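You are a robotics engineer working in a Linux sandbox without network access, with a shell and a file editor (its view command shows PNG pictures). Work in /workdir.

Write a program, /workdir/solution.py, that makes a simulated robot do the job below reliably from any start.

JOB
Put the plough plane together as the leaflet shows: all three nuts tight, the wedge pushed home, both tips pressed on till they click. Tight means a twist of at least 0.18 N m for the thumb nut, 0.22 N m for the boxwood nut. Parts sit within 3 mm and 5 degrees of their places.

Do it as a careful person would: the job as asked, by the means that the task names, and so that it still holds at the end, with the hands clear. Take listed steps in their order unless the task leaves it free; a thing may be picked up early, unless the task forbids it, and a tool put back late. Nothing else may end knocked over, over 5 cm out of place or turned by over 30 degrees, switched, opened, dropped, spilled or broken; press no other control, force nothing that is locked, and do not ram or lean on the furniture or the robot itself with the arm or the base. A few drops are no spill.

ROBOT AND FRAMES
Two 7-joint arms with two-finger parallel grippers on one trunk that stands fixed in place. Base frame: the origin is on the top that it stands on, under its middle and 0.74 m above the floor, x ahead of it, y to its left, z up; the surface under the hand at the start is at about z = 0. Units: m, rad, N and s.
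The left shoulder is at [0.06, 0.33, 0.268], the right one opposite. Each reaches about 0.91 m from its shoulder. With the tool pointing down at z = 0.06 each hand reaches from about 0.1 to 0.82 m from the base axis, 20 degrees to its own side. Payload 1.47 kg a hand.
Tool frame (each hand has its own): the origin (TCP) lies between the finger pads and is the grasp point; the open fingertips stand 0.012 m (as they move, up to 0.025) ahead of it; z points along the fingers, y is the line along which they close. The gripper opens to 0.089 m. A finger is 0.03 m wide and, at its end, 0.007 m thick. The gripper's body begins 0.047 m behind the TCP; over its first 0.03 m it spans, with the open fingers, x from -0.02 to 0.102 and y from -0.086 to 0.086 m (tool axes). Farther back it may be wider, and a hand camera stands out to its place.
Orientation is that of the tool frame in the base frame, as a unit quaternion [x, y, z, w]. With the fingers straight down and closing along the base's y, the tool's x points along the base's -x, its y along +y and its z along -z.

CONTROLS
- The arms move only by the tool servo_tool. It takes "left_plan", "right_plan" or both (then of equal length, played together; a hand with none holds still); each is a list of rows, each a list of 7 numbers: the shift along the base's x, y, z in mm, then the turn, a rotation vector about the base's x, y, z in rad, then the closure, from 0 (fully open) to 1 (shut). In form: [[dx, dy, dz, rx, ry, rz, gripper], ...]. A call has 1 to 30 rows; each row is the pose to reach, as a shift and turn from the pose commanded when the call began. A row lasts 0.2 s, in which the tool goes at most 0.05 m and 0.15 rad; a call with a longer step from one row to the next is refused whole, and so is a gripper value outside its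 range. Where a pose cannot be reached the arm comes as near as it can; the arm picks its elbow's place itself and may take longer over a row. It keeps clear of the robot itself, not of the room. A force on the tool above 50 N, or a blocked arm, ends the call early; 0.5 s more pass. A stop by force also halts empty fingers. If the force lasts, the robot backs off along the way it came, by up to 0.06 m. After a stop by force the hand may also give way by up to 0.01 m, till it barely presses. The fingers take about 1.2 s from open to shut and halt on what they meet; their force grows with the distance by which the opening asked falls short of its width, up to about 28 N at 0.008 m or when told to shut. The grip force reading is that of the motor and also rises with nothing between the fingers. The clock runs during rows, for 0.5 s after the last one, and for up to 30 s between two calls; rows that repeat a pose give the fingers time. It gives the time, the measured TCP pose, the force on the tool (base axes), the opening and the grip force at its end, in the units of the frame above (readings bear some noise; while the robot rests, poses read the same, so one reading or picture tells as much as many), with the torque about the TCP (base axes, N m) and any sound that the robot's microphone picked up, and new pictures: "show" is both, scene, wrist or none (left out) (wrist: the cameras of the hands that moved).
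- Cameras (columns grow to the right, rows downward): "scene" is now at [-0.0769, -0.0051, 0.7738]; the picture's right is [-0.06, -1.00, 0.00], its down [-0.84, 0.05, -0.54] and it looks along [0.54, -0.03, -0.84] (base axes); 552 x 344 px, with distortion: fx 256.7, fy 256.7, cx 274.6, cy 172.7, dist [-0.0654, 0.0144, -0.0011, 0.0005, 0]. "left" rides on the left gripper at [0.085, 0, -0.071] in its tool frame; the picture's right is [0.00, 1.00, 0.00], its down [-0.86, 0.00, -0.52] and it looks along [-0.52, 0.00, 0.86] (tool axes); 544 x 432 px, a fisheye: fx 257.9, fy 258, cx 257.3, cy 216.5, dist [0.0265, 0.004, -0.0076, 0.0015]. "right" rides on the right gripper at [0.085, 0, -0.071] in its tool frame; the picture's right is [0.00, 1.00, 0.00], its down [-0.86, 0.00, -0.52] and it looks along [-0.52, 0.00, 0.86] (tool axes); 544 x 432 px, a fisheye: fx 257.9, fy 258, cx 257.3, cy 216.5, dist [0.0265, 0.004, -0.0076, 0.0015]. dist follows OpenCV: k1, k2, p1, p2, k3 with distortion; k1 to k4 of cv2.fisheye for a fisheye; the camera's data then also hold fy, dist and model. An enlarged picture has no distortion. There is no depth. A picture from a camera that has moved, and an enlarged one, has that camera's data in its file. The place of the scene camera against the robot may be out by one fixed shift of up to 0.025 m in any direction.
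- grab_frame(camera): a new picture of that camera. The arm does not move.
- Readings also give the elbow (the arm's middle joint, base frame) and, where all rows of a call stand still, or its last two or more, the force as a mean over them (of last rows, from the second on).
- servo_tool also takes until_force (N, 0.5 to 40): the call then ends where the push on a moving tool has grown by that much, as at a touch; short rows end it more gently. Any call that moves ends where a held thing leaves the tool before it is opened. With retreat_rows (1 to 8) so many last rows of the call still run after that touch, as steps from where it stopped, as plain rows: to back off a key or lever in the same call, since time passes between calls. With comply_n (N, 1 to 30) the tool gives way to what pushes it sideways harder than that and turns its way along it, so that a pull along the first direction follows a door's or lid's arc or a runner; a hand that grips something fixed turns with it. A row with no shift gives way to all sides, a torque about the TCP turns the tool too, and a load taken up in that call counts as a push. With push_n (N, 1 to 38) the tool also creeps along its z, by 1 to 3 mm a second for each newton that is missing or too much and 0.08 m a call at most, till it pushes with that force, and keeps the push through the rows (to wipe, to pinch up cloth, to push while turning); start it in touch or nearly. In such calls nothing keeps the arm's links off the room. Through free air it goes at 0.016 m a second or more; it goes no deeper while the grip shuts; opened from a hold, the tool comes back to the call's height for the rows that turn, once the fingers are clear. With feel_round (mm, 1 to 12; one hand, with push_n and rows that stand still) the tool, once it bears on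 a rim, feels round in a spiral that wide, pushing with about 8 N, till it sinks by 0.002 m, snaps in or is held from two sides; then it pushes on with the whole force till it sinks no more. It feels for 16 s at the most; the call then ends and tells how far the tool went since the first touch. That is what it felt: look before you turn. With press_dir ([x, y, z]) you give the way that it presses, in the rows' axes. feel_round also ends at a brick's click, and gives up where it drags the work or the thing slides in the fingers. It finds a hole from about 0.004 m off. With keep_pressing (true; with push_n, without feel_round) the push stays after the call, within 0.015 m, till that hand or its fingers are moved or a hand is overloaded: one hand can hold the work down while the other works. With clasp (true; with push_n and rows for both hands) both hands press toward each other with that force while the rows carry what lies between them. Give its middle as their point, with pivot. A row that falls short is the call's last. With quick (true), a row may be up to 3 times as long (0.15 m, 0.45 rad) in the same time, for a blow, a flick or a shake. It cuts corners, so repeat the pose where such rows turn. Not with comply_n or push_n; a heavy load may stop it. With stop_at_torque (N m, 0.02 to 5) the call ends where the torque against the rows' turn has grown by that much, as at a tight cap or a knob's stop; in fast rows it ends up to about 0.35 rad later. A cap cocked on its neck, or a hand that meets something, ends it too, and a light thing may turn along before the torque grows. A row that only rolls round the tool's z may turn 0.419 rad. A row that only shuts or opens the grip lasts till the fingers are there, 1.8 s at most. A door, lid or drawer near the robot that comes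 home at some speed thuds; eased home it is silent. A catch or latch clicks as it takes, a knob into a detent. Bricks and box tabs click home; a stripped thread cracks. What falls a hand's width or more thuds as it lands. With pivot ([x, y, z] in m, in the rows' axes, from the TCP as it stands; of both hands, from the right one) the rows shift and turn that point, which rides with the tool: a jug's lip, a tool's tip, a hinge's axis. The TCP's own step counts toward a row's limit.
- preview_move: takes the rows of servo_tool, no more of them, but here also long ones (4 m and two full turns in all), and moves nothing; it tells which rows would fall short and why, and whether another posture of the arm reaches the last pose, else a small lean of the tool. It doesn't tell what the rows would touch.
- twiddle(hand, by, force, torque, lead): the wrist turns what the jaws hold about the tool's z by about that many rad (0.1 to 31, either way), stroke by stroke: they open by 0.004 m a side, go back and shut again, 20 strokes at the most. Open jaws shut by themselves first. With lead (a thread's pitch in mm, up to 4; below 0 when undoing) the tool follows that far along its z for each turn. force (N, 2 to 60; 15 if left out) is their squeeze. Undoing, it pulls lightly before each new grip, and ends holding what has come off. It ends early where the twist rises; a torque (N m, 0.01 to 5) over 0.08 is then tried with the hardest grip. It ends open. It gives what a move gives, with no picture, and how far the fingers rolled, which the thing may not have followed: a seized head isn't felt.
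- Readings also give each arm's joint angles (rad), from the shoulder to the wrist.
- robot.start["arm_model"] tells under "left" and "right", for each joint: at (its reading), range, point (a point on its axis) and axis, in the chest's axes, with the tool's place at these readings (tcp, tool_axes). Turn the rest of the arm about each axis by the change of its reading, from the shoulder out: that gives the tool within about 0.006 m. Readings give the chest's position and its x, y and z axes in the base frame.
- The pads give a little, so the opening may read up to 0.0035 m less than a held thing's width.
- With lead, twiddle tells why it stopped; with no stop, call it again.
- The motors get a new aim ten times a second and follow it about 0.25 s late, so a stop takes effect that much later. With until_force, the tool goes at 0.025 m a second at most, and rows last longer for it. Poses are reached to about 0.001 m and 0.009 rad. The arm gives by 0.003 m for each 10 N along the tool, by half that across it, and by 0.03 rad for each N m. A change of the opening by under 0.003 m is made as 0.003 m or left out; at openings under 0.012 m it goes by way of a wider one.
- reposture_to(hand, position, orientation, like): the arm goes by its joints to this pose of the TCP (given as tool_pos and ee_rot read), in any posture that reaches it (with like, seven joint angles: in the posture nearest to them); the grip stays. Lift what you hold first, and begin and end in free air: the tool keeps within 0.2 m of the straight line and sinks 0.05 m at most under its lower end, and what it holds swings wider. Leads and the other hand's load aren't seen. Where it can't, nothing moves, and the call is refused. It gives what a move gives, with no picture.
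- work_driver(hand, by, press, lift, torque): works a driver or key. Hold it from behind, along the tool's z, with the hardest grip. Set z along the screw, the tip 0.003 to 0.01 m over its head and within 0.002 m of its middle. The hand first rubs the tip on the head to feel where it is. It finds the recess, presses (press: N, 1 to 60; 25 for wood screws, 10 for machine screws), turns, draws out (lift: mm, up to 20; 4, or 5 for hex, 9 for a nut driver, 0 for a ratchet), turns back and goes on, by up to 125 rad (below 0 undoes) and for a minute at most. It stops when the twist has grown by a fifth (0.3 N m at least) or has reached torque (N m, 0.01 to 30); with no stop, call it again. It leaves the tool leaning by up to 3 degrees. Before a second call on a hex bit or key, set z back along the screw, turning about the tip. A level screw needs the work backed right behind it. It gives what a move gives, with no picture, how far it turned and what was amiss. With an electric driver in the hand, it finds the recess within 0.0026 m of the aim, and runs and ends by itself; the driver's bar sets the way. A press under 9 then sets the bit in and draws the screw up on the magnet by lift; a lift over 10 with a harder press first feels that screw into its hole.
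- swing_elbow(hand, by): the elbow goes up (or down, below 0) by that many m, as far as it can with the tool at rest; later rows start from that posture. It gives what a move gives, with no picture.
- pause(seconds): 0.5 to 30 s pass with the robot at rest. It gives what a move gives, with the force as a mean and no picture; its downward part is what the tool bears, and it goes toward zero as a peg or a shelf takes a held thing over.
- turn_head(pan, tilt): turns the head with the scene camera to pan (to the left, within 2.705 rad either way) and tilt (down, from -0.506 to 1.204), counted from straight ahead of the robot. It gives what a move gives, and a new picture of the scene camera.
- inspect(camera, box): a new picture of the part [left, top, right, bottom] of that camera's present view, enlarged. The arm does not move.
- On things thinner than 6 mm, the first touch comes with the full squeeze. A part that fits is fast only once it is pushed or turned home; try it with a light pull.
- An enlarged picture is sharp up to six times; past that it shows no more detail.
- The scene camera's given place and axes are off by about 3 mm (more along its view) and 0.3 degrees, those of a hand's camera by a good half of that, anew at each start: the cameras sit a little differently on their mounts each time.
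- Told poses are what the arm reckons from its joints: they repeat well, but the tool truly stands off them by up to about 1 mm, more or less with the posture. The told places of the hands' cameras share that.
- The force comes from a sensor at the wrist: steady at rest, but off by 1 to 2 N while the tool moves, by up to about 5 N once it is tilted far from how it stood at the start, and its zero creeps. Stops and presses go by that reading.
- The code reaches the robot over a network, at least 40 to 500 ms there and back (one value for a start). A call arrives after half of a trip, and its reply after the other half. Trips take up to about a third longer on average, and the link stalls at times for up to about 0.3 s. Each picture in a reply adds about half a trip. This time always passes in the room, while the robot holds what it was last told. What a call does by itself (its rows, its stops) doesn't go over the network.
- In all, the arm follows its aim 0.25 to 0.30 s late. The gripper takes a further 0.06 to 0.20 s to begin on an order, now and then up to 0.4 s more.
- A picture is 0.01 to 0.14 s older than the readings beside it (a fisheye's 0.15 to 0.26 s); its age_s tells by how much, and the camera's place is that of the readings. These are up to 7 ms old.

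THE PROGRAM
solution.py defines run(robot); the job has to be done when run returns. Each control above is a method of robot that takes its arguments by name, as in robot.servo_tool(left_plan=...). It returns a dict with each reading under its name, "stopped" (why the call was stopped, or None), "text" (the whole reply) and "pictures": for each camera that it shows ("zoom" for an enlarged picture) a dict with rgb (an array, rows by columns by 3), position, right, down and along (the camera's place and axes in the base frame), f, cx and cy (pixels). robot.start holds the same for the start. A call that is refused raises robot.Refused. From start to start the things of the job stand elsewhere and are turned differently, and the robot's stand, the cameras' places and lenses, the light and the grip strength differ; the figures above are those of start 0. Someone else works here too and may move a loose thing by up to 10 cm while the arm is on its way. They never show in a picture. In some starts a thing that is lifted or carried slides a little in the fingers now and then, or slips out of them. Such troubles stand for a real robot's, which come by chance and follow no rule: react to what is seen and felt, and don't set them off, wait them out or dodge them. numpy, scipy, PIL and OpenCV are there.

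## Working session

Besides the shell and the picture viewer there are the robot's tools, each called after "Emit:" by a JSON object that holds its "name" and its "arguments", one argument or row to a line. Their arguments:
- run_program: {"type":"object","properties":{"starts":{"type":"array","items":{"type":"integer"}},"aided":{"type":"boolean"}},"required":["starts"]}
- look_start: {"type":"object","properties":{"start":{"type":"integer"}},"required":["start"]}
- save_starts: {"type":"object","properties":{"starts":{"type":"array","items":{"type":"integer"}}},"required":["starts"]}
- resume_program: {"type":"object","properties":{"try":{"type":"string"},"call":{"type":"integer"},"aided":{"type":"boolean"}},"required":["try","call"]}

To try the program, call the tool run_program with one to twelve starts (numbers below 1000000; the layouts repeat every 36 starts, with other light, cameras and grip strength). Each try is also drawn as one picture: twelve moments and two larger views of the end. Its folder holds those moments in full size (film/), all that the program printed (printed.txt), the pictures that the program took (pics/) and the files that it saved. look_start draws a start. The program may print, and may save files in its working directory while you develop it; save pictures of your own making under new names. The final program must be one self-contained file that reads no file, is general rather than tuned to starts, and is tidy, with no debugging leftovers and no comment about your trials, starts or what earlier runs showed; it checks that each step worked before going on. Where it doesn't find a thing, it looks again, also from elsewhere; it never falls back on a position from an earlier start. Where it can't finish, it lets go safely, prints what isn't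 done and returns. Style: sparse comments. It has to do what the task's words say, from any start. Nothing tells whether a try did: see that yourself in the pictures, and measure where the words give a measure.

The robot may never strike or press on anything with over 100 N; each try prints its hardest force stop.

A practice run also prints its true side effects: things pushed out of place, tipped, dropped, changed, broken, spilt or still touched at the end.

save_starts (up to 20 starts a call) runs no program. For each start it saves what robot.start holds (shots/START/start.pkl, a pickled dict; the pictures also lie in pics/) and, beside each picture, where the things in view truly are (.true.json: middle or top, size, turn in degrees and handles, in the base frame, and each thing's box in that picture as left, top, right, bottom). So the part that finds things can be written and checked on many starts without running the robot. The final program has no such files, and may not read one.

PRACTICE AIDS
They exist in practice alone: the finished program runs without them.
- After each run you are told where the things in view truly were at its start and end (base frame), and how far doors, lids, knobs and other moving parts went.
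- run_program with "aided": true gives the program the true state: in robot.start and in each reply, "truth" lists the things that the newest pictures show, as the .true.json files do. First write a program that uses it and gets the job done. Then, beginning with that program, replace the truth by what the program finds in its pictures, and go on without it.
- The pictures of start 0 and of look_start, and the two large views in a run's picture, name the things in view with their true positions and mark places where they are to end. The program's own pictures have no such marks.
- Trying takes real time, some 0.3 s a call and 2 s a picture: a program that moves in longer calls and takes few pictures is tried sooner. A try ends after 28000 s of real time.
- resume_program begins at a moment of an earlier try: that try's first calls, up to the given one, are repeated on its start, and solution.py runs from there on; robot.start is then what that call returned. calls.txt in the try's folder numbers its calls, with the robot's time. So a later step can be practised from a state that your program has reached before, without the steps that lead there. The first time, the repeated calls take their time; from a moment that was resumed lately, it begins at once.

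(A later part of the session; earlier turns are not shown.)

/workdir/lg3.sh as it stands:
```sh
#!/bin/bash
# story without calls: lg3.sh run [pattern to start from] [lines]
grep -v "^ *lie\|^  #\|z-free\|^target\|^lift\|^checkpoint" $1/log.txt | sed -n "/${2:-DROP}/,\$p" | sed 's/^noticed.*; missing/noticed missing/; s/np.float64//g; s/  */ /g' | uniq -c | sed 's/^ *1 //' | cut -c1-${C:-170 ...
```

Emit:
{"name": "run_program", "arguments": {
  "starts": [245,281,317,353,289,290,260,261,262,269,287,252]
}}

```text
start 245: the program ran to its end; ended at 724 s after 308 calls; force stops 0; side effects: none; picture: runs/052_start245/film.png
truly, at the start (base frame, m): plough stock middle [0.749, -0.078, 0.02], turned 32.0 degrees; wedge middle [0.49, -0.198, 0.006], turned -40.0 degrees; depth stop middle [0.436, 0.027, 0.021], turned -7.0 degrees; spacer collar middle [0.352, -0.151, 0.006], turned 60.0 degrees; brass washer middle [0.305, 0.035, 0.019], turned -180.0 degrees; spacer collar middle [0.425, 0.033, 0.006], turned 128.0 degrees; brass washer middle [0.25, 0.035, 0.019], turned 180.0 degrees; thumb nut middle [0.354, 0.123, 0.008], turned 30.0 degrees; boxwood nut middle [0.186, -0.228, 0.008], turned 85.0 degrees; arm tip middle [0.432, 0.148, 0.009], turned 44.0 degrees; boxwood nut middle [0.271, -0.042, 0.008], turned -18.0 degrees; arm tip middle [0.404, -0.128, 0.009], turned 127.0 degrees; leaflet middle [0.491, -0.375, 0.133], turned 179.0 degrees; plough fence middle [0.5, -0.056, 0.061], turned 180.0 degrees
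truly, at the end (base frame, m): plough stock middle [0.501, -0.036, 0.07], turned 180.0 degrees; wedge middle [0.476, -0.015, 0.065], turned -50.0 degrees; depth stop middle [0.501, -0.038, 0.086], turned 180.0 degrees; spacer collar middle [0.441, -0.036, 0.044], turned 74.0 degrees; brass washer middle [0.561, -0.036, 0.082], turned -170.0 degrees; spacer collar middle [0.561, -0.036, 0.044], turned 22.0 degrees; brass washer middle [0.441, -0.036, 0.082], turned -163.0 degrees; thumb nut middle [0.501, -0.032, 0.09], turned 161.0 degrees; boxwood nut middle [0.441, -0.035, 0.092], turned 170.0 degrees; arm tip middle [0.441, -0.035, 0.113], turned 29.0 degrees; boxwood nut middle [0.561, -0.036, 0.092], turned 153.0 degrees; arm tip middle [0.561, -0.036, 0.113], turned -173.0 degrees; leaflet middle [0.491, -0.375, 0.133], turned 179.0 degrees
With the boxwood nut: the boxwood nut is not where it was.
The plough plane is assembled.

start 281: the program ran to its end; ended at 725 s after 288 calls; force stops 0; side effects: none; picture: runs/052_start281/film.png
truly, at the start (base frame, m): plough stock middle [0.749, -0.078, 0.02], turned 32.0 degrees; wedge middle [0.49, -0.198, 0.006], turned -40.0 degrees; depth stop middle [0.436, 0.027, 0.021], turned -7.0 degrees; spacer collar middle [0.352, -0.15, 0.006], turned 61.0 degrees; brass washer middle [0.305, 0.035, 0.019], turned -180.0 degrees; spacer collar middle [0.425, 0.033, 0.006], turned 128.0 degrees; brass washer middle [0.25, 0.035, 0.019], turned -180.0 degrees; thumb nut middle [0.354, 0.123, 0.008], turned 30.0 degrees; boxwood nut middle [0.186, -0.228, 0.008], turned 85.0 degrees; arm tip middle [0.432, 0.148, 0.009], turned 44.0 degrees; boxwood nut middle [0.271, -0.042, 0.008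], turned -18.0 degrees; arm tip middle [0.404, -0.128, 0.009], turned 127.0 degrees; plough fence middle [0.5, -0.056, 0.061], turned -180.0 degrees; leaflet middle [0.491, -0.375, 0.133], turned 179.0 degrees
truly, at the end (base frame, m): plough stock middle [0.501, -0.036, 0.07], turned -180.0 degrees; wedge middle [0.476, -0.015, 0.065], turned -50.0 degrees; depth stop middle [0.501, -0.038, 0.086], turned -180.0 degrees; spacer collar middle [0.44, -0.036, 0.044], turned 75.0 degrees; brass washer middle [0.561, -0.036, 0.082], turned -165.0 degrees; spacer collar middle [0.561, -0.036, 0.044], turned -157.0 degrees; brass washer middle [0.441, -0.036, 0.082], turned -165.0 degrees; thumb nut middle [0.501, -0.031, 0.09], turned 161.0 degrees; boxwood nut middle [0.44, -0.036, 0.092], turned -104.0 degrees; arm tip middle [0.44, -0.036, 0.113], turned 29.0 degrees; boxwood nut middle [0.56, -0.035, 0.092], turned 154.0 degrees; arm tip middle [0.56, -0.035, 0.113], turned -173.0 degrees; leaflet middle [0.491, -0.375, 0.133], turned 179.0 degrees
With the spacer collar: the depth stop is not where it was.
The plough plane is assembled.

start 317: the program ran to its end; ended at 774 s after 301 calls; force stops 0; side effects: none; picture: runs/052_start317/film.png
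truly, at the start (base frame, m): plough stock middle [0.749, -0.078, 0.02], turned 32.0 degrees; wedge middle [0.49, -0.198, 0.006], turned -40.0 degrees; depth stop middle [0.436, 0.027, 0.021], turned -7.0 degrees; spacer collar middle [0.352, -0.151, 0.006], turned 60.0 degrees; brass washer middle [0.305, 0.035, 0.019], turned -180.0 degrees; spacer collar middle [0.425, 0.033, 0.006], turned 128.0 degrees; brass washer middle [0.25, 0.035, 0.019], turned 180.0 degrees; thumb nut middle [0.354, 0.123, 0.008], turned 30.0 degrees; boxwood nut middle [0.186, -0.228, 0.008], turned 85.0 degrees; arm tip middle [0.432, 0.148, 0.009], turned 44.0 degrees; boxwood nut middle [0.271, -0.042, 0.008], turned -18.0 degrees; arm tip middle [0.404, -0.128, 0.009], turned 127.0 degrees; leaflet middle [0.491, -0.375, 0.133], turned 179.0 degrees; plough fence middle [0.5, -0.056, 0.061], turned 180.0 degrees
truly, at the end (base frame, m): plough stock middle [0.501, -0.036, 0.07], turned -180.0 degrees; wedge middle [0.476, -0.016, 0.065], turned -50.0 degrees; depth stop middle [0.5, -0.039, 0.086], turned -180.0 degrees; spacer collar middle [0.441, -0.036, 0.044], turned 69.0 degrees; brass washer middle [0.561, -0.036, 0.082], turned -165.0 degrees; spacer collar middle [0.561, -0.036, 0.044], turned -157.0 degrees; brass washer middle [0.441, -0.036, 0.082], turned -165.0 degrees; thumb nut middle [0.501, -0.032, 0.09], turned 167.0 degrees; boxwood nut middle [0.441, -0.036, 0.092], turned -132.0 degrees; arm tip middle [0.441, -0.036, 0.113], turned 29.0 degrees; boxwood nut middle [0.561, -0.036, 0.092], turned 156.0 degrees; arm tip middle [0.561, -0.036, 0.113], turned -173.0 degrees; leaflet middle [0.491, -0.375, 0.133], turned 179.0 degrees
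With the spacer collar: the depth stop is not where it was.
With the stock: the stock is not where it was.
The plough plane is assembled.

start 353: the program ran to its end; ended at 743 s after 319 calls; force stops 0; side effects: none; picture: runs/052_start353/film.png
truly, at the start (base frame, m): plough stock middle [0.749, -0.078, 0.02], turned 32.0 degrees; wedge middle [0.49, -0.198, 0.006], turned -40.0 degrees; depth stop middle [0.436, 0.027, 0.021], turned -7.0 degrees; spacer collar middle [0.352, -0.151, 0.006], turned 60.0 degrees; brass washer middle [0.305, 0.035, 0.019], turned -180.0 degrees; spacer collar middle [0.425, 0.033, 0.006], turned 128.0 degrees; brass washer middle [0.25, 0.035, 0.019], turned 180.0 degrees; thumb nut middle [0.354, 0.123, 0.008], turned 30.0 degrees; boxwood nut middle [0.186, -0.228, 0.008], turned 85.0 degrees; arm tip middle [0.432, 0.148, 0.009], turned 44.0 degrees; boxwood nut middle [0.271, -0.042, 0.008], turned -18.0 degrees; arm tip middle [0.404, -0.128, 0.009], turned 127.0 degrees; leaflet middle [0.491, -0.375, 0.133], turned 179.0 degrees; plough fence middle [0.5, -0.056, 0.061], turned 180.0 degrees
truly, at the end (base frame, m): plough stock middle [0.5, -0.035, 0.07], turned -180.0 degrees; wedge middle [0.476, -0.015, 0.065], turned -50.0 degrees; depth stop middle [0.5, -0.038, 0.086], turned 180.0 degrees; spacer collar middle [0.441, -0.036, 0.044], turned 75.0 degrees; brass washer middle [0.56, -0.036, 0.082], turned -165.0 degrees; spacer collar middle [0.561, -0.035, 0.044], turned -158.0 degrees; brass washer middle [0.441, -0.035, 0.082], turned -164.0 degrees; thumb nut middle [0.5, -0.031, 0.09], turned 160.0 degrees; boxwood nut middle [0.44, -0.035, 0.092], turned -133.0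 degrees; arm tip middle [0.44, -0.035, 0.113], turned 29.0 degrees; boxwood nut middle [0.56, -0.035, 0.092], turned 156.0 degrees; arm tip middle [0.56, -0.035, 0.113], turned -172.0 degrees; leaflet middle [0.491, -0.375, 0.133], turned 179.0 degrees
With the spacer collar: the depth stop is not where it was.
The plough plane is assembled.

start 289: the program ran to its end; ended at 705 s after 282 calls; force stops 0; side effects: none; picture: runs/052_start289/film.png
truly, at the start (base frame, m): plough stock middle [0.301, 0.102, 0.02], turned 106.0 degrees; wedge middle [0.384, -0.094, 0.006], turned 62.0 degrees; depth stop middle [0.679, -0.074, 0.015], turned -129.0 degrees; spacer collar middle [0.554, -0.058, 0.006], turned 138.0 degrees; brass washer middle [0.695, -0.035, 0.019], turned 0.0 degrees; spacer collar middle [0.291, -0.198, 0.006], turned -130.0 degrees; brass washer middle [0.75, -0.035, 0.019], turned 0.0 degrees; thumb nut middle [0.569, 0.161, 0.008], turned -22.0 degrees; boxwood nut middle [0.82, 0.17, 0.008], turned 123.0 degrees; arm tip middle [0.729, -0.181, 0.009], turned -129.0 degrees; boxwood nut middle [0.642, 0.037, 0.008], turned 174.0 degrees; arm tip middle [0.505, 0.158, 0.009], turned 123.0 degrees; leaflet middle [0.422, 0.35, 0.133], turned 0.0 degrees; plough fence middle [0.5, 0.056, 0.061], turned 0.0 degrees
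truly, at the end (base frame, m): plough stock middle [0.499, 0.035, 0.07], turned 0.0 degrees; wedge middle [0.524, 0.015, 0.065], turned 130.0 degrees; depth stop middle [0.5, 0.038, 0.086], turned 0.0 degrees; spacer collar middle [0.44, 0.036, 0.044], turned 153.0 degrees; brass washer middle [0.439, 0.036, 0.082], turned 15.0 degrees; spacer collar middle [0.56, 0.035, 0.044], turned -130.0 degrees; brass washer middle [0.56, 0.035, 0.082], turned 1.0 degrees; thumb nut middle [0.499, 0.031, 0.09], turned 33.0 degrees; boxwood nut middle [0.559, 0.035, 0.092], turned -53.0 degrees; arm tip middle [0.559, 0.035, 0.113], turned -114.0 degrees; boxwood nut middle [0.439, 0.035, 0.092], turned 0.0 degrees; arm tip middle [0.439, 0.035, 0.113], turned 123.0 degrees; leaflet middle [0.422, 0.35, 0.133], turned 0.0 degrees
The plough plane is assembled.

start 290: the program ran to its end; ended at 685 s after 310 calls; force stops 0; side effects: none; picture: runs/052_start290/film.png
truly, at the start (base frame, m): plough stock middle [0.781, -0.008, 0.02], turned -13.0 degrees; wedge middle [0.681, -0.192, 0.006], turned 99.0 degrees; depth stop middle [0.129, -0.128, 0.015], turned 158.0 degrees; spacer collar middle [0.498, -0.166, 0.006], turned -98.0 degrees; brass washer middle [0.205, 0.035, 0.019], turned -180.0 degrees; spacer collar middle [0.301, -0.134, 0.006], turned -168.0 degrees; brass washer middle [0.15, 0.035, 0.019], turned -180.0 degrees; thumb nut middle [0.14, -0.16, 0.008], turned 67.0 degrees; boxwood nut middle [0.121, 0.113, 0.008], turned 94.0 degrees; arm tip middle [0.266, -0.077, 0.009], turned -89.0 degrees; boxwood nut middle [0.112, 0.205, 0.008], turned -116.0 degrees; arm tip middle [0.441, 0.02, 0.009], turned 44.0 degrees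; leaflet middle [0.383, -0.343, 0.133], turned 176.0 degrees; plough fence middle [0.4, -0.056, 0.061], turned -180.0 degrees
truly, at the end (base frame, m): plough stock middle [0.401, -0.036, 0.07], turned -180.0 degrees; wedge middle [0.376, -0.015, 0.065], turned -50.0 degrees; depth stop middle [0.401, -0.038, 0.086], turned 180.0 degrees; spacer collar middle [0.341, -0.035, 0.044], turned -91.0 degrees; brass washer middle [0.46, -0.036, 0.082], turned -159.0 degrees; spacer collar middle [0.461, -0.035, 0.044], turned -122.0 degrees; brass washer middle [0.341, -0.036, 0.082], turned 159.0 degrees; thumb nut middle [0.401, -0.032, 0.09], turned -150.0 degrees; boxwood nut middle [0.461, -0.035, 0.092], turned -109.0 degrees; arm tip middle [0.341, -0.036, 0.113], turned 46.0 degrees; boxwood nut middle [0.341, -0.036, 0.092], turned 86.0 degrees; arm tip middle [0.461, -0.035, 0.113], turned 5.0 degrees; leaflet middle [0.383, -0.343, 0.133], turned 176.0 degrees
The plough plane is assembled.

start 260: the program ran to its end; ended at 833 s after 323 calls; force stops 0; side effects: none; picture: runs/052_start260/film.png
truly, at the start (base frame, m): plough stock middle [0.206, 0.157, 0.02], turned 151.0 degrees; wedge middle [0.507, -0.044, 0.006], turned -8.0 degrees; depth stop middle [0.698, 0.282, 0.014], turned -161.0 degrees; spacer collar middle [0.266, 0.007, 0.006], turned -114.0 degrees; brass washer middle [0.695, -0.035, 0.019], turned 0.0 degrees; spacer collar middle [0.237, -0.06, 0.006], turned 10.0 degrees; brass washer middle [0.75, -0.035, 0.019], turned 0.0 degrees; thumb nut middle [0.695, 0.116, 0.008], turned 117.0 degrees; boxwood nut middle [0.482, 0.189, 0.008], turned 90.0 degrees; arm tip middle [0.399, 0.196,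 0.009], turned 165.0 degrees; boxwood nut middle [0.745, 0.272, 0.008], turned 95.0 degrees; arm tip middle [0.652, -0.137, 0.009], turned -143.0 degrees; leaflet middle [0.415, 0.362, 0.133], turned -3.0 degrees; plough fence middle [0.5, 0.056, 0.061], turned 0.0 degrees
truly, at the end (base frame, m): plough stock middle [0.499, 0.036, 0.07], turned 0.0 degrees; wedge middle [0.524, 0.015, 0.065], turned 130.0 degrees; depth stop middle [0.499, 0.038, 0.086], turned 0.0 degrees; spacer collar middle [0.44, 0.036, 0.044], turned -129.0 degrees; brass washer middle [0.44, 0.036, 0.082], turned 15.0 degrees; spacer collar middle [0.56, 0.035, 0.044], turned -20.0 degrees; brass washer middle [0.56, 0.036, 0.082], turned 6.0 degrees; thumb nut middle [0.499, 0.031, 0.09], turned -126.0 degrees; boxwood nut middle [0.439, 0.036, 0.092], turned -172.0 degrees; arm tip middle [0.439, 0.036, 0.113], turned -180.0 degrees; boxwood nut middle [0.559, 0.035, 0.092], turned -157.0 degrees; arm tip middle [0.559, 0.035, 0.113], turned -127.0 degrees; leaflet middle [0.415, 0.362, 0.133], turned -3.0 degrees
With the boxwood nut: the boxwood nut was not caught by the fingers.
With the wedge: the wedge was not caught by the fingers.
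The plough plane is assembled.

start 261: the program ran to its end; ended at 700 s after 304 calls; force stops 0; side effects: none; picture: runs/052_start261/film.png
truly, at the start (base frame, m): plough stock middle [0.559, 0.156, 0.02], turned -102.0 degrees; wedge middle [0.798, -0.149, 0.006], turned -158.0 degrees; depth stop middle [0.393, 0.121, 0.014], turned 8.0 degrees; spacer collar middle [0.665, 0.03, 0.006], turned 26.0 degrees; brass washer middle [0.305, 0.035, 0.019], turned -180.0 degrees; spacer collar middle [0.694, 0.149, 0.006], turned 65.0 degrees; brass washer middle [0.25, 0.035, 0.019], turned -180.0 degrees; thumb nut middle [0.048, -0.061, 0.008], turned 4.0 degrees; boxwood nut middle [0.429, 0.154, 0.008], turned 94.0 degrees; arm tip middle [0.307, -0.022, 0.009], turned -152.0 degrees; boxwood nut middle [0.313, -0.207, 0.008], turned -147.0 degrees; arm tip middle [0.363, 0.109, 0.009], turned 91.0 degrees; plough fence middle [0.5, -0.056, 0.061], turned -180.0 degrees; leaflet middle [0.55, -0.376, 0.133], turned -179.0 degrees
truly, at the end (base frame, m): plough stock middle [0.5, -0.035, 0.07], turned -179.0 degrees; wedge middle [0.475, -0.015, 0.065], turned -49.0 degrees; depth stop middle [0.5, -0.037, 0.086], turned 180.0 degrees; spacer collar middle [0.561, -0.035, 0.044], turned 26.0 degrees; brass washer middle [0.561, -0.034, 0.082], turned -164.0 degrees; spacer collar middle [0.44, -0.036, 0.044], turned 35.0 degrees; brass washer middle [0.44, -0.035, 0.082], turned -163.0 degrees; thumb nut middle [0.5, -0.031, 0.09], turned -150.0 degrees; boxwood nut middle [0.56, -0.035, 0.092], turned -124.0 degrees; arm tip middle [0.56, -0.035, 0.113], turned -122.0 degrees; boxwood nut middle [0.44, -0.035, 0.092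], turned -6.0 degrees; arm tip middle [0.44, -0.035, 0.113], turned 76.0 degrees; leaflet middle [0.55, -0.376, 0.133], turned -179.0 degrees
The plough plane is assembled.

start 262: the program ran to its end; ended at 889 s after 367 calls; force stops 0; side effects: none; picture: runs/052_start262/film.png
truly, at the start (base frame, m): plough stock middle [0.732, 0.12, 0.02], turned -17.0 degrees; wedge middle [0.597, -0.137, 0.006], turned -2.0 degrees; depth stop middle [0.34, 0.041, 0.017], turned -131.0 degrees; spacer collar middle [0.379, 0.02, 0.006], turned -171.0 degrees; brass washer middle [0.305, 0.035, 0.019], turned -180.0 degrees; spacer collar middle [0.53, 0.082, 0.006], turned -135.0 degrees; brass washer middle [0.25, 0.035, 0.019], turned -180.0 degrees; thumb nut middle [0.229, -0.15, 0.008], turned 89.0 degrees; boxwood nut middle [0.304, 0.167, 0.008], turned -83.0 degrees; arm tip middle [0.083, -0.149, 0.009], turned -133.0 degrees; boxwood nut middle [0.094, -0.001, 0.008], turned 104.0 degrees; arm tip middle [0.411, -0.21, 0.009], turned 157.0 degrees; leaflet middle [0.447, -0.351, 0.133], turned 178.0 degrees; plough fence middle [0.5, -0.056, 0.061], turned -180.0 degrees
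truly, at the end (base frame, m): plough stock middle [0.501, -0.036, 0.07], turned -180.0 degrees; wedge middle [0.476, -0.015, 0.065], turned -50.0 degrees; depth stop middle [0.501, -0.038, 0.086], turned -180.0 degrees; spacer collar middle [0.441, -0.036, 0.044], turned -152.0 degrees; brass washer middle [0.561, -0.036, 0.082], turned -165.0 degrees; spacer collar middle [0.561, -0.036, 0.044], turned -141.0 degrees; brass washer middle [0.441, -0.036, 0.082], turned -163.0 degrees; thumb nut middle [0.501, -0.032, 0.09], turned -95.0 degrees; boxwood nut middle [0.561, -0.035, 0.092], turned 59.0 degrees; arm tip middle [0.441, -0.035, 0.113], turned -103.0 degrees; boxwood nut middle [0.441, -0.035, 0.092], turned -85.0 degrees; arm tip middle [0.561, -0.035, 0.113], turned 157.0 degrees; leaflet middle [0.447, -0.351, 0.133], turned 178.0 degrees
With the spacer collar: the spacer collar does not go down.
With the stock: the stock is not where it was.
With the wedge: the wedge was not caught by the fingers.
With the arm tip: the arm tip was not caught by the fingers.
The plough plane is assembled.

start 269: the program ran to its end; ended at 657 s after 288 calls; force stops 0; side effects: none; picture: runs/052_start269/film.png
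truly, at the start (base frame, m): plough stock middle [0.228, 0.185, 0.02], turned -95.0 degrees; wedge middle [0.491, 0.168, 0.006], turned 19.0 degrees; depth stop middle [0.797, -0.013, 0.026], turned -105.0 degrees; spacer collar middle [0.098, 0.008, 0.006], turned -149.0 degrees; brass washer middle [0.695, -0.035, 0.019], turned 0.0 degrees; spacer collar middle [0.32, 0.018, 0.006], turned -74.0 degrees; brass washer middle [0.75, -0.035, 0.019], turned 0.0 degrees; thumb nut middle [0.732, 0.157, 0.008], turned -23.0 degrees; boxwood nut middle [0.413, -0.091, 0.008], turned -174.0 degrees; arm tip middle [0.738, -0.093, 0.009], turned 162.0 degrees; boxwood nut middle [0.507, -0.056, 0.008], turned 152.0 degrees; arm tip middle [0.57, -0.081, 0.009], turned -43.0 degrees; leaflet middle [0.499, 0.35, 0.133], turned 0.0 degrees; plough fence middle [0.5, 0.056, 0.061], turned 0.0 degrees
truly, at the end (base frame, m): plough stock middle [0.499, 0.036, 0.07], turned 0.0 degrees; wedge middle [0.524, 0.015, 0.065], turned 130.0 degrees; depth stop middle [0.499, 0.038, 0.086], turned 1.0 degrees; spacer collar middle [0.56, 0.036, 0.044], turned 136.0 degrees; spacer collar middle [0.439, 0.036, 0.044], turned -90.0 degrees; brass washer middle [0.559, 0.035, 0.082], turned 0.0 degrees; thumb nut middle [0.499, 0.031, 0.09], turned 92.0 degrees; boxwood nut middle [0.559, 0.035, 0.092], turned -33.0 degrees; arm tip middle [0.559, 0.035, 0.113], turned 177.0 degrees; boxwood nut middle [0.439, 0.035, 0.092], turned 40.0 degrees; arm tip middle [0.439, 0.035, 0.113], turned -43.0 degrees; leaflet middle [0.499, 0.35, 0.133], turned 0.0 degrees
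The plough plane is assembled.

start 287: the program ran to its end; ended at 837 s after 353 calls; force stops 0; side effects: none; picture: runs/052_start287/film.png
truly, at the start (base frame, m): plough stock middle [0.356, -0.141, 0.02], turned 3.0 degrees; wedge middle [0.19, 0.138, 0.006], turned 44.0 degrees; depth stop middle [0.554, 0.209, 0.019], turned 18.0 degrees; spacer collar middle [0.57, -0.042, 0.006], turned -159.0 degrees; brass washer middle [0.695, -0.035, 0.019], turned 0.0 degrees; spacer collar middle [0.471, 0.227, 0.006], turned -106.0 degrees; brass washer middle [0.75, -0.035, 0.019], turned 0.0 degrees; thumb nut middle [0.567, 0.189, 0.008], turned -71.0 degrees; boxwood nut middle [0.777, 0.294, 0.008], turned -150.0 degrees; arm tip middle [0.439, -0.041, 0.009], turned -127.0 degrees; boxwood nut middle [0.635, 0.179, 0.008], turned -22.0 degrees; arm tip middle [0.499, 0.171, 0.009], turned -87.0 degrees; leaflet middle [0.436, 0.376, 0.133], turned 2.0 degrees; plough fence middle [0.5, 0.056, 0.061], turned 0.0 degrees
truly, at the end (base frame, m): plough stock middle [0.5, 0.036, 0.07], turned 0.0 degrees; wedge middle [0.525, 0.015, 0.065], turned 130.0 degrees; depth stop middle [0.5, 0.038, 0.086], turned 0.0 degrees; spacer collar middle [0.44, 0.035, 0.044], turned -142.0 degrees; brass washer middle [0.439, 0.035, 0.082], turned 17.0 degrees; spacer collar middle [0.56, 0.036, 0.044], turned -122.0 degrees; brass washer middle [0.56, 0.036, 0.082], turned 1.0 degrees; thumb nut middle [0.5, 0.031, 0.09], turned 44.0 degrees; boxwood nut middle [0.56, 0.035, 0.092], turned -9.0 degrees; arm tip middle [0.44, 0.035, 0.113], turned -112.0 degrees; boxwood nut middle [0.44, 0.035, 0.092], turned 105.0 degrees; arm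 tip middle [0.56, 0.035, 0.113], turned -102.0 degrees; leaflet middle [0.436, 0.376, 0.133], turned 2.0 degrees
With the depth stop: the depth stop is not where it was.
With the boxwood nut: the left arm has no clear way.
With the boxwood nut: the left arm has no clear way.
The plough plane is assembled.

start 252: the program ran to its end; ended at 690 s after 293 calls; force stops 0; side effects: none; picture: runs/052_start252/film.png
truly, at the start (base frame, m): plough stock middle [0.263, -0.154, 0.02], turned 114.0 degrees; wedge middle [0.143, 0.099, 0.006], turned 92.0 degrees; depth stop middle [0.709, 0.167, 0.009], turned -152.0 degrees; spacer collar middle [0.521, -0.037, 0.006], turned -166.0 degrees; brass washer middle [0.695, -0.035, 0.019], turned 0.0 degrees; spacer collar middle [0.48, -0.15, 0.006], turned -21.0 degrees; brass washer middle [0.75, -0.035, 0.019], turned 0.0 degrees; thumb nut middle [0.793, -0.181, 0.008], turned 29.0 degrees; boxwood nut middle [0.631, -0.142, 0.008], turned 112.0 degrees; arm tip middle [0.605, 0.191, 0.009], turned 164.0 degrees; boxwood nut middle [0.67, 0.168, 0.008], turned 92.0 degrees; leaflet middle [0.596, 0.364, 0.133], turned 3.0 degrees; plough fence middle [0.5, 0.056, 0.061], turned 0.0 degrees
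truly, at the end (base frame, m): plough stock middle [0.5, 0.035, 0.07], turned 0.0 degrees; wedge middle [0.525, 0.015, 0.065], turned 130.0 degrees; depth stop middle [0.5, 0.038, 0.086], turned 1.0 degrees; spacer collar middle [0.44, 0.035, 0.044], turned 151.0 degrees; brass washer middle [0.44, 0.035, 0.082], turned 16.0 degrees; spacer collar middle [0.56, 0.035, 0.044], turned -14.0 degrees; brass washer middle [0.56, 0.035, 0.082], turned 0.0 degrees; thumb nut middle [0.5, 0.031, 0.09], turned 113.0 degrees; boxwood nut middle [0.56, 0.035, 0.092], turned -91.0 degrees; arm tip middle [0.56, 0.035, 0.113], turned 149.0 degrees; boxwood nut middle [0.44, 0.035, 0.092], turned -161.0 degrees; arm tip middle [0.44, 0.035, 0.113], turned 20.0 degrees; leaflet middle [0.596, 0.364, 0.133], turned 3.0 degrees
The plough plane is assembled.
```

```bash
cd /workdir && C=220 ./lg3.sh runs/052_start262 "fence" 60; echo; grep -n "^   lie\|^look depth\|FAILED\|== pick" runs/052_start281/log.txt | head -50 | cut -c1-200
```

```text
fence [ 0.49 -0.03 -0.01] [(array([ 0.50, -0.04, 0.00]), (0.75)), (array([ 0.50, -0.04, -0.00]), (0.76))]
leaflet [ 0.45 -0.26 0.00] 0.85
rack [0.31 0.03 0.00] 0.77
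noticed missing ['boxwood nut']
calib right [-0.86 0.94 1.60] 0.94
noticed missing ['boxwood nut']
calib left [1.00 0.29 0.18] 0.97
noticed missing []
== pick spacer collar [0.53 0.08 0.00] [((0.0), 'left', (0, 0)), ((0.01), 'left', (0, 0))] leaning []
look spacer collar [-1.43 2.62 0.00] 0.0 0.51 tilt 0.0 
fence [-0.75 2.00 0.00] 0.26 0.72
held [ 1.79 -0.08 1.96] 0.0 0.75 free [-0.02 -0.03 -0.01] [-0.27 -0.05 -0.00] 0.75
feel 0 in by 11.0
gap spacer collar [-0.27 -0.46 1.39] 0.46 
== pick spacer collar [0.38 0.02 0.00] [((1.72), 'left', (0.3, 0)), ((1.72), 'right', (0, 0.011))] leaning [('depth stop', (0.0034892121064908077))]
look depth stop [ 2.87 0.82 -2.90] -0.84 0.83 tilt 18.93 
== pick spacer collar [0.38 0.02 0.00] [((0.03), 'left', (0, 0)), ((0.3), 'left', (0.15, 0))] leaning []
look spacer collar [-0.40 0.71 0.00] 0.0 0.55 tilt 0.0 
held [1.99 0.04 1.91] -0.0 0.76 free [-0.03 0.02 -0.03] [ 0.17 -0.06 0.00] 0.76
feel 0 in by 11.0
gap spacer collar [0.10 0.10 1.80] 0.45 
pressed to [0.42 0.07 2.32]
pressed to [0.72 0.57 2.22]
FAILED the spacer collar does not go down ['tamp:2068']
== pick spacer collar [ 0.44 -0.04 0.04] [((0.69), 'left', (-0.25, 0)), ((0.7), 'left', (-0.25, 0))] leaning []
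look spacer collar [ 1.06 -1.02 0.00] 0.0 0.57 tilt 0.0 
held [-0.00 0.09 0.38] 0.0 0.66 free [-0.26 0.02 -0.12] [ 0.11 -0.33 -0.03] 0.65
feel 0 in by 11.0
gap spacer collar [-0.29 -0.29 0.78] 0.49 
== pick stock [ 0.73 0.11 -0.00] [((0.78), 'left', (0, 0)), ((1.0), 'left', (0.15, 0))] leaning []
look stock [10.92 7.71 0.00] -5.4 0.1 tilt 0.0 
FAILED the stock is not where it was ['pick:1878', 'take:1688', 'close_look:1633', 'lose:1621']
noticed missing []
== pick stock [0.80 0.05 0.00] [] leaning []
look stock [-1.10 0.77 -0.00] -0.0 0.75 tilt 0.0 
== pick stock [0.53 0.17 0.00] [((0.72), 'left', (0, 0)), ((0.95), 'left', (-0.25, 0))] leaning []
look stock [ 0.55 -0.96 -0.00] -0.1 0.85 tilt 0.0 
held [-0.29 0.12 -4.21] -0.03 0.8 free [-0.12 0.16 -0.16] [ 0.29 -0.34 0.00] 0.8
feel 0 in by 11.0
gap stock [-0.02 -0.59 0.80] 0.78 
== pick depth stop [ 0.32 -0.07 0.00] [((0.38), 'left', (0, 0)), ((0.65), 'left', (0.15, 0))] leaning []
look depth stop [-1.28 -0.74 -0.00] 0.4 0.74 tilt 0.0 
held [ 1.54 -0.12 1.85] 0.0 0.95 free [-0.03 0.03 -0.05] [0.11 0.09 0.04] 0.95
feel 0 in by 7.0
gap depth stop [-0.19 -0.62 -1.43] 0.76 
== pick thumb nut [ 0.23 -0.15 -0.00] [((0.16), 'left', (0, 0)), ((0.17), 'left', (0, 0))] leaning []
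look thumb nut [ 0.46 2.34 -0.00] 0.0 0.73 tilt 0.0 
held [ 0.90 -0.20 1.81] -0.0 0.57 free [0.07 0.25 0.03] [1.05 0.12 0.00] 0.57
 stud [-1.90 -0.24 0.00] 0.8
touch at [0.00 0.00 6.40]
pull -4.0
 stud [0.00 0.00 0.00] 0.0
gap thumb nut [-0.03 0.00 0.82] 0.68 
== pick brass washer [0.30 0.03 0.02] [((0.0), 'left', (0, 0)), ((0.02), 'left', (0, 0))] leaning []
look brass washer [ 0.59 -0.55 0.00] -0.0 0.84 tilt 0.0 
held [ 0.87 -0.01 2.00] -0.0 0.95 free [-0.14 -0.02 -0.15] [-0.40 -0.23 -0.00] 0.95
feel 0 in by 11.0
gap brass washer [ 0.27 0.45 -0.35] 0.57 
== pick brass washer [0.25 0.03 0.02] [((0.0), 'left', (0, 0)), ((0.01), 'left', (0, 0))] leaning []
look brass washer [ 0.50 -0.07 0.00] -0.0 0.83 tilt 0.0 

10:== pick spacer collar [ 0.42  0.03 -0.00] [] leaning [('depth stop', np.float64(-0.002118696065741381))]
14:   lie False 0.0 0.24 -5.7
15:   lie True 2.42 0.22 -5.95
16:   lie True 24.11 0.42 -0.3
17:   lie True 29.99 0.48 -5.67
18:   lie True 12.0 0.27 -0.82
19:   lie True 18.47 0.28 -4.85
20:   lie True 30.57 0.44 -5.69
21:look depth stop [-10.07  19.74   4.02] -11.13 0.42 tilt 29.99 
22:FAILED the depth stop is not where it was ['pick:1882', 'move_aside:1854', 'take:1688', 'close_look:1633', 'lose:1621']
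25:== pick spacer collar [ 0.42  0.03 -0.00] [(np.float64(1.4), 'left', (0, 0)), (np.float64(1.62), 'left', (0, -0.006))] leaning [('depth stop', np.float64(-0.0029201113517852376))]
28:   lie False 0.0 0.44 -5.7
29:   lie False 0.0 0.54 -5.7
30:   lie False 0.0 0.31 -5.7
31:   lie False 0.0 0.12 -16.58
32:   lie False 164.29 0.3 -5.93
33:   lie False 164.29 0.11 -5.93
34:   lie False 164.29 0.3 -5.93
35:   lie False 89.99 0.27 -4.61
36:   lie False 89.99 0.22 -4.6
37:   lie False 89.99 0.25 -4.6
38:   lie False 89.99 0.28 -3.93
39:   lie False 89.99 0.32 -16.86
40:   lie False 89.99 0.28 -3.93
41:   lie False 89.98 0.34 -13.68
42:   lie False 89.98 0.15 -4.95
43:   lie False 89.98 0.12 -4.95
44:   lie True 0.83 0.86 -2.25
45:   lie True 0.82 0.86 -2.26
46:   lie True 40.89 0.58 -5.83
47:   lie True 0.83 0.86 -2.25
48:   lie True 66.09 0.32 6.76
49:   lie True 44.62 0.58 4.22
50:look depth stop [ 3.08 -0.74  2.90] -0.11 0.8 tilt 0.82 
52:   lie False 0.0 0.6 -5.7
53:   lie False 0.0 0.55 -5.7
54:   lie False 0.0 0.03 -16.96
55:   lie False 0.0 0.19 -5.7
56:   lie False 164.29 0.36 -5.93
57:   lie False 164.29 0.16 -9.3
58:   lie False 164.29 0.25 -5.93
59:   lie False 89.99 0.22 -4.6
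60:   lie False 89.99 0.28 -4.6
61:   lie False 89.99 0.26 -4.6
62:   lie False 89.99 0.37 -4.22
63:   lie False 89.99 0.34 -3.58
64:   lie False 89.99 0.37 -4.22
65:   lie False 89.98 0.36 -1.05
66:   lie False 89.98 0.36 -1.05
67:   lie False 89.98 0.47 -4.46
```

```bash
cd /workdir && C=220 ./lg3.sh runs/052_start269 "pick brass" 16; echo; for s in 260 262; do grep -B8 -A6 "not caught" runs/052_start$s/log.txt | cut -c1-220 | grep -v "^   lie"; echo ------; done
```

```text
== pick brass washer [ 0.70 -0.04 0.02] [((0.15), 'right', (0, 0)), ((0.15), 'right', (0, 0))] leaning []
look brass washer [-0.63 0.86 -0.00] 0.0 0.91 tilt 0.0 
held [0.24 0.29 0.08] -0.0 0.93 free [-0.52 0.02 -0.56] [ 0.11 -0.90 0.00] 0.94
feel 0 in by 11.0
gap brass washer [ 0.26 -0.27 0.31] 0.91 
== pick brass washer [ 0.75 -0.04 0.02] [((0.46), 'right', (0.15, 0)), ((0.47), 'right', (0.15, 0))] leaning []
look brass washer [-0.18 -0.31 -0.00] -0.0 0.9 tilt 0.0 
held [ 0.46 0.44 -0.01] -0.0 0.86 free [-0.66 0.03 -0.92] [ 1.05 -1.53 0.16] 0.88
feel 0 in by 11.0
gap brass washer [ 0.10 -0.18 1.30] 0.88 
== pick boxwood nut [ 0.51 -0.06 0.00] [((0.31), 'right', (0, 0)), ((0.41), 'right', (0, 0))] leaning []
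look boxwood nut [ 0.93 -0.33 0.00] -0.0 0.78 tilt 0.0 
held [0.92 0.54 0.24] -0.0 0.63 free [ 0.15 -0.03 0.10] [-0.18 0.31 -0.00] 0.62
feel 0 in by 6.0
touch at [-0.00 0.00 10.35]
pull -6.0

== pick boxwood nut [0.48 0.19 0.00] [(np.float64(0.02), 'right', (0, 0)), (np.float64(0.05), 'right', (0, 0))] leaning []
  #172 t435.2 r888 servo right_plan=8 p[0.482,0.1881,0.0721] F[0.6,0.4,0.9] T[-0.04,0.08,0.01] w0.0204 g0.0
  #173 t437.0 r890 servo right_plan=1 p[0.4821,0.188,0.0713] F[0.5,0.0,0.6] T[0.01,0.06,0.01] w0.0472 g0.0
look boxwood nut [-1.26  0.82  0.00] 0.0 0.67 tilt 0.0 
  #175 t440.6 r896 servo right_plan=6 until_force=6 p[0.4802,0.1876,0.027] F[0.2,0.0,0.4] T[0.01,0.02,0.0] w0.0472 g0.1
  #176 t442.5 r898 servo right_plan=1 p[0.4802,0.1877,0.0273] F[0.3,0.2,0.4] T[-0.03,0.04,0.0] w0.0 g21.8
  #177 t444.5 r900 servo right_plan=1 p[0.4802,0.1876,0.0272] F[0.5,0.0,0.4] T[-0.01,0.06,0.0] w0.048 g0.2
  #178 t446.0 r902 servo right_plan=2 p[0.481,0.1877,0.0721] F[0.4,0.1,0.8] T[-0.02,0.05,0.0] w0.048 g0.1
FAILED the boxwood nut was not caught by the fingers ['pick:1878', 'take:1701', 'lose:1621']
  #179 t448.5 r905 servo right_plan=5 p[0.4804,0.1881,0.2007] F[0.4,-0.1,0.3] T[0.02,0.05,0.0] w0.048 g0.0
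noticed wedge [506.93 -47.83   0.00] 0.95; boxwood nut [743.25 270.56   0.00] 0.78; arm tip [398.25 193.24   0.00] 0.77; arm tip [ 651.59 -141.46    0.00] 0.73; boxwood nut [552.55 145.23   0.00] 0.76; missing []
== pick boxwood nut [0.55 0.15 0.00] [(np.float64(0.01), 'right', (0, 0)), (np.float64(0.04), 'right', (0, 0))] leaning []
  #184 t457.6 r927 servo right_plan=10 p[0.5531,0.1463,0.0717] F[0.6,-0.1,0.6] T[0.01,0.07,0.0] w0.048 g0.1
--
  #263 t709.1 r1498 servo right_plan=22 p[0.5172,-0.0517,0.1483] F[0.5,0.4,-0.7] T[-0.05,0.05,0.0] w0.0236 g0.1
  #264 t712.1 r1501 servo right_plan=10 p[0.5215,-0.0538,0.0736] F[0.6,0.7,-0.8] T[-0.07,0.03,-0.03] w0.0236 g0.0
  #265 t713.4 r1502 servo right_plan=1 p[0.5213,-0.0539,0.0736] F[0.6,0.7,-0.7] T[-0.07,0.02,-0.02] w0.0364 g0.0
look wedge [ 0.23 -0.33 -0.00] -0.05 0.85 tilt 0.0 
  #267 t716.9 r1507 servo right_plan=6 until_force=6 p[0.5332,-0.0501,0.0306] F[0.6,0.8,-0.9] T[-0.08,0.01,-0.03] w0.0364 g0.0
  #268 t718.6 r1509 servo right_plan=1 p[0.5332,-0.05,0.0306] F[0.5,0.6,-0.7] T[-0.08,-0.02,-0.04] w0.0124 g27.6
  #269 t720.4 r1511 servo right_plan=1 p[0.5332,-0.05,0.0306] F[0.5,0.7,-0.9] T[-0.07,0.0,-0.02] w0.036 g0.0
  #270 t721.9 r1513 servo right_plan=2 p[0.5221,-0.0536,0.0743] F[0.2,0.8,-0.9] T[-0.07,-0.03,-0.04] w0.036 g0.1
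FAILED the wedge was not caught by the fingers ['pick:1882', 'move_aside:1854', 'take:1701', 'lose:1621']
  #271 t727.5 r1519 servo right_plan=22 p[0.5082,-0.0456,0.1884] F[0.3,-0.4,0.0] T[0.07,0.04,0.01] w0.036 g0.1
  #272 t729.1 r1521 servo right_plan=3 p[0.5069,-0.0453,0.2003] F[0.4,-0.2,0.2] T[0.03,0.05,0.01] w0.036 g0.1
noticed arm tip [398.25 193.24   0.00] 0.77; arm tip [ 651.59 -141.46    0.00] 0.73; wedge [505.24 -59.36  -0.00] 0.85; missing []
== pick wedge [ 0.51 -0.06 -0.00] [(np.float64(0.82), 'right', (0, 0.006)), (np.float64(0.93), 'right', (0, 0))] leaning []
  #277 t738.8 r1541 servo right_plan=6 p[0.4729,-0.0673,0.0708] F[0.4,-0.3,0.3] T[0.05,0.06,0.01] w0.036 g0.0
  #278 t740.7 r1543 servo right_plan=1 p[0.4731,-0.0672,0.0712] F[0.4,-0.4,0.4] T[0.06,0.06,0.01] w0.028 g0.0
------
  #298 t759.2 r1635 servo left_plan=2 p[0.5215,0.1012,0.0744] F[-0.2,0.3,0.7] T[-0.03,-0.03,0.0] w0.0204 g0.2
== pick wedge [0.50 0.11 0.00] [(np.float64(0.13), 'left', (0, 0)), (np.float64(0.46), 'left', (0, 0.006))] leaning []
  #299 t761.4 r1638 servo left_plan=4 p[0.4758,0.129,0.0719] F[-0.4,0.3,0.8] T[-0.03,-0.08,-0.01] w0.0204 g0.2
  #300 t762.9 r1639 servo left_plan=1 p[0.4758,0.1289,0.0718] F[-0.6,0.4,0.7] T[-0.05,-0.11,-0.01] w0.0284 g0.0
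look wedge [ 1.57 -0.98  0.00] 0.11 0.87 tilt 0.0 
  #302 t766.5 r1645 servo left_plan=6 until_force=6 p[0.4774,0.1286,0.0269] F[0.0,0.2,0.6] T[-0.04,-0.03,-0.01] w0.0284 g0.1 stopped in row 6 (left hand): the force on the tool changed by as much as was asked; the comman
  #303 t767.8 r1646 servo left_plan=1 p[0.4773,0.1287,0.0268] F[-0.2,0.3,0.4] T[-0.04,-0.04,0.0] w0.0324 g0.0
  #304 t769.1 r1648 servo left_plan=2 p[0.4765,0.1289,0.0714] F[-0.2,0.4,0.2] T[-0.05,-0.04,-0.01] w0.0324 g0.0
FAILED the wedge was not caught by the fingers ['pick:1878', 'take:1701', 'lose:1621']
  #305 t771.7 r1651 servo left_plan=7 p[0.5011,0.1144,0.2002] F[-0.2,0.8,0.8] T[-0.11,-0.05,-0.01] w0.0324 g0.0
noticed arm tip [  83.20 -151.58   -0.00] 0.96; arm tip [ 412.29 -212.78   -0.00] 0.88; wedge [501.39 112.31   0.00] 0.91; missing []
== pick wedge [0.50 0.11 0.00] [(np.float64(0.13), 'left', (0, 0)), (np.float64(0.46), 'left', (0, 0.006))] leaning []
  #310 t782.2 r1674 servo left_plan=7 p[0.4773,0.1274,0.0716] F[-0.4,0.0,1.0] T[0.02,-0.08,0.0] w0.0324 g0.0
  #311 t783.8 r1676 servo left_plan=1 p[0.4773,0.1274,0.0715] F[-0.5,0.3,0.8] T[-0.02,-0.09,-0.01] w0.0284 g0.0
--
gap arm tip [-0.09 -0.15  0.59] 0.96  
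checkpoint 11 after call 342
== pick arm tip [ 0.08 -0.15 -0.00] [(np.float64(0.53), 'left', (0.3, 0)), (np.float64(0.59), 'left', (0.3, 0))] leaning []
  #343 t845.8 r1796 servo left_plan=15 p[0.0813,-0.1422,0.0744] F[-0.4,0.3,0.9] T[0.01,-0.05,0.0] w0.0236 g0.1
look arm tip [0.62 1.34 0.00] 0.0 0.9 tilt 0.0 
  #345 t849.5 r1802 servo left_plan=6 until_force=6 p[0.0826,-0.1485,0.0303] F[-0.2,0.1,0.8] T[0.03,-0.01,-0.01] w0.0236 g0.0 stopped in row 6 (left hand): the force on the tool changed by as much as was asked; the comma
  #346 t850.5 r1804 servo left_plan=1 p[0.0827,-0.1484,0.0303] F[-0.1,0.1,0.7] T[0.02,-0.01,-0.02] w0.0276 g0.0
  #347 t851.8 r1805 servo left_plan=2 p[0.0813,-0.1411,0.0736] F[0.2,0.4,0.6] T[0.0,0.03,-0.04] w0.0276 g0.0
FAILED the arm tip was not caught by the fingers ['pick:1878', 'take:1701', 'lose:1621']
  #348 t855.4 r1810 servo left_plan=11 p[0.1587,-0.0199,0.1997] F[-0.1,0.5,1.0] T[0.03,-0.06,0.0] w0.0276 g0.0
noticed arm tip [  84.75 -152.09   -0.00] 0.88; missing []
== pick arm tip [ 0.08 -0.15 -0.00] [(np.float64(0.52), 'left', (0.3, 0)), (np.float64(0.59), 'left', (0.3, 0))] leaning []
  #353 t862.6 r1826 servo left_plan=9 p[0.0818,-0.1431,0.0739] F[-0.4,0.4,0.7] T[0.0,-0.06,0.0] w0.0276 g0.0
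  #354 t863.9 r1828 servo left_plan=1 p[0.0821,-0.1429,0.0739] F[-0.5,0.3,0.7] T[0.0,-0.06,0.0] w0.0236 g0.1
------
```

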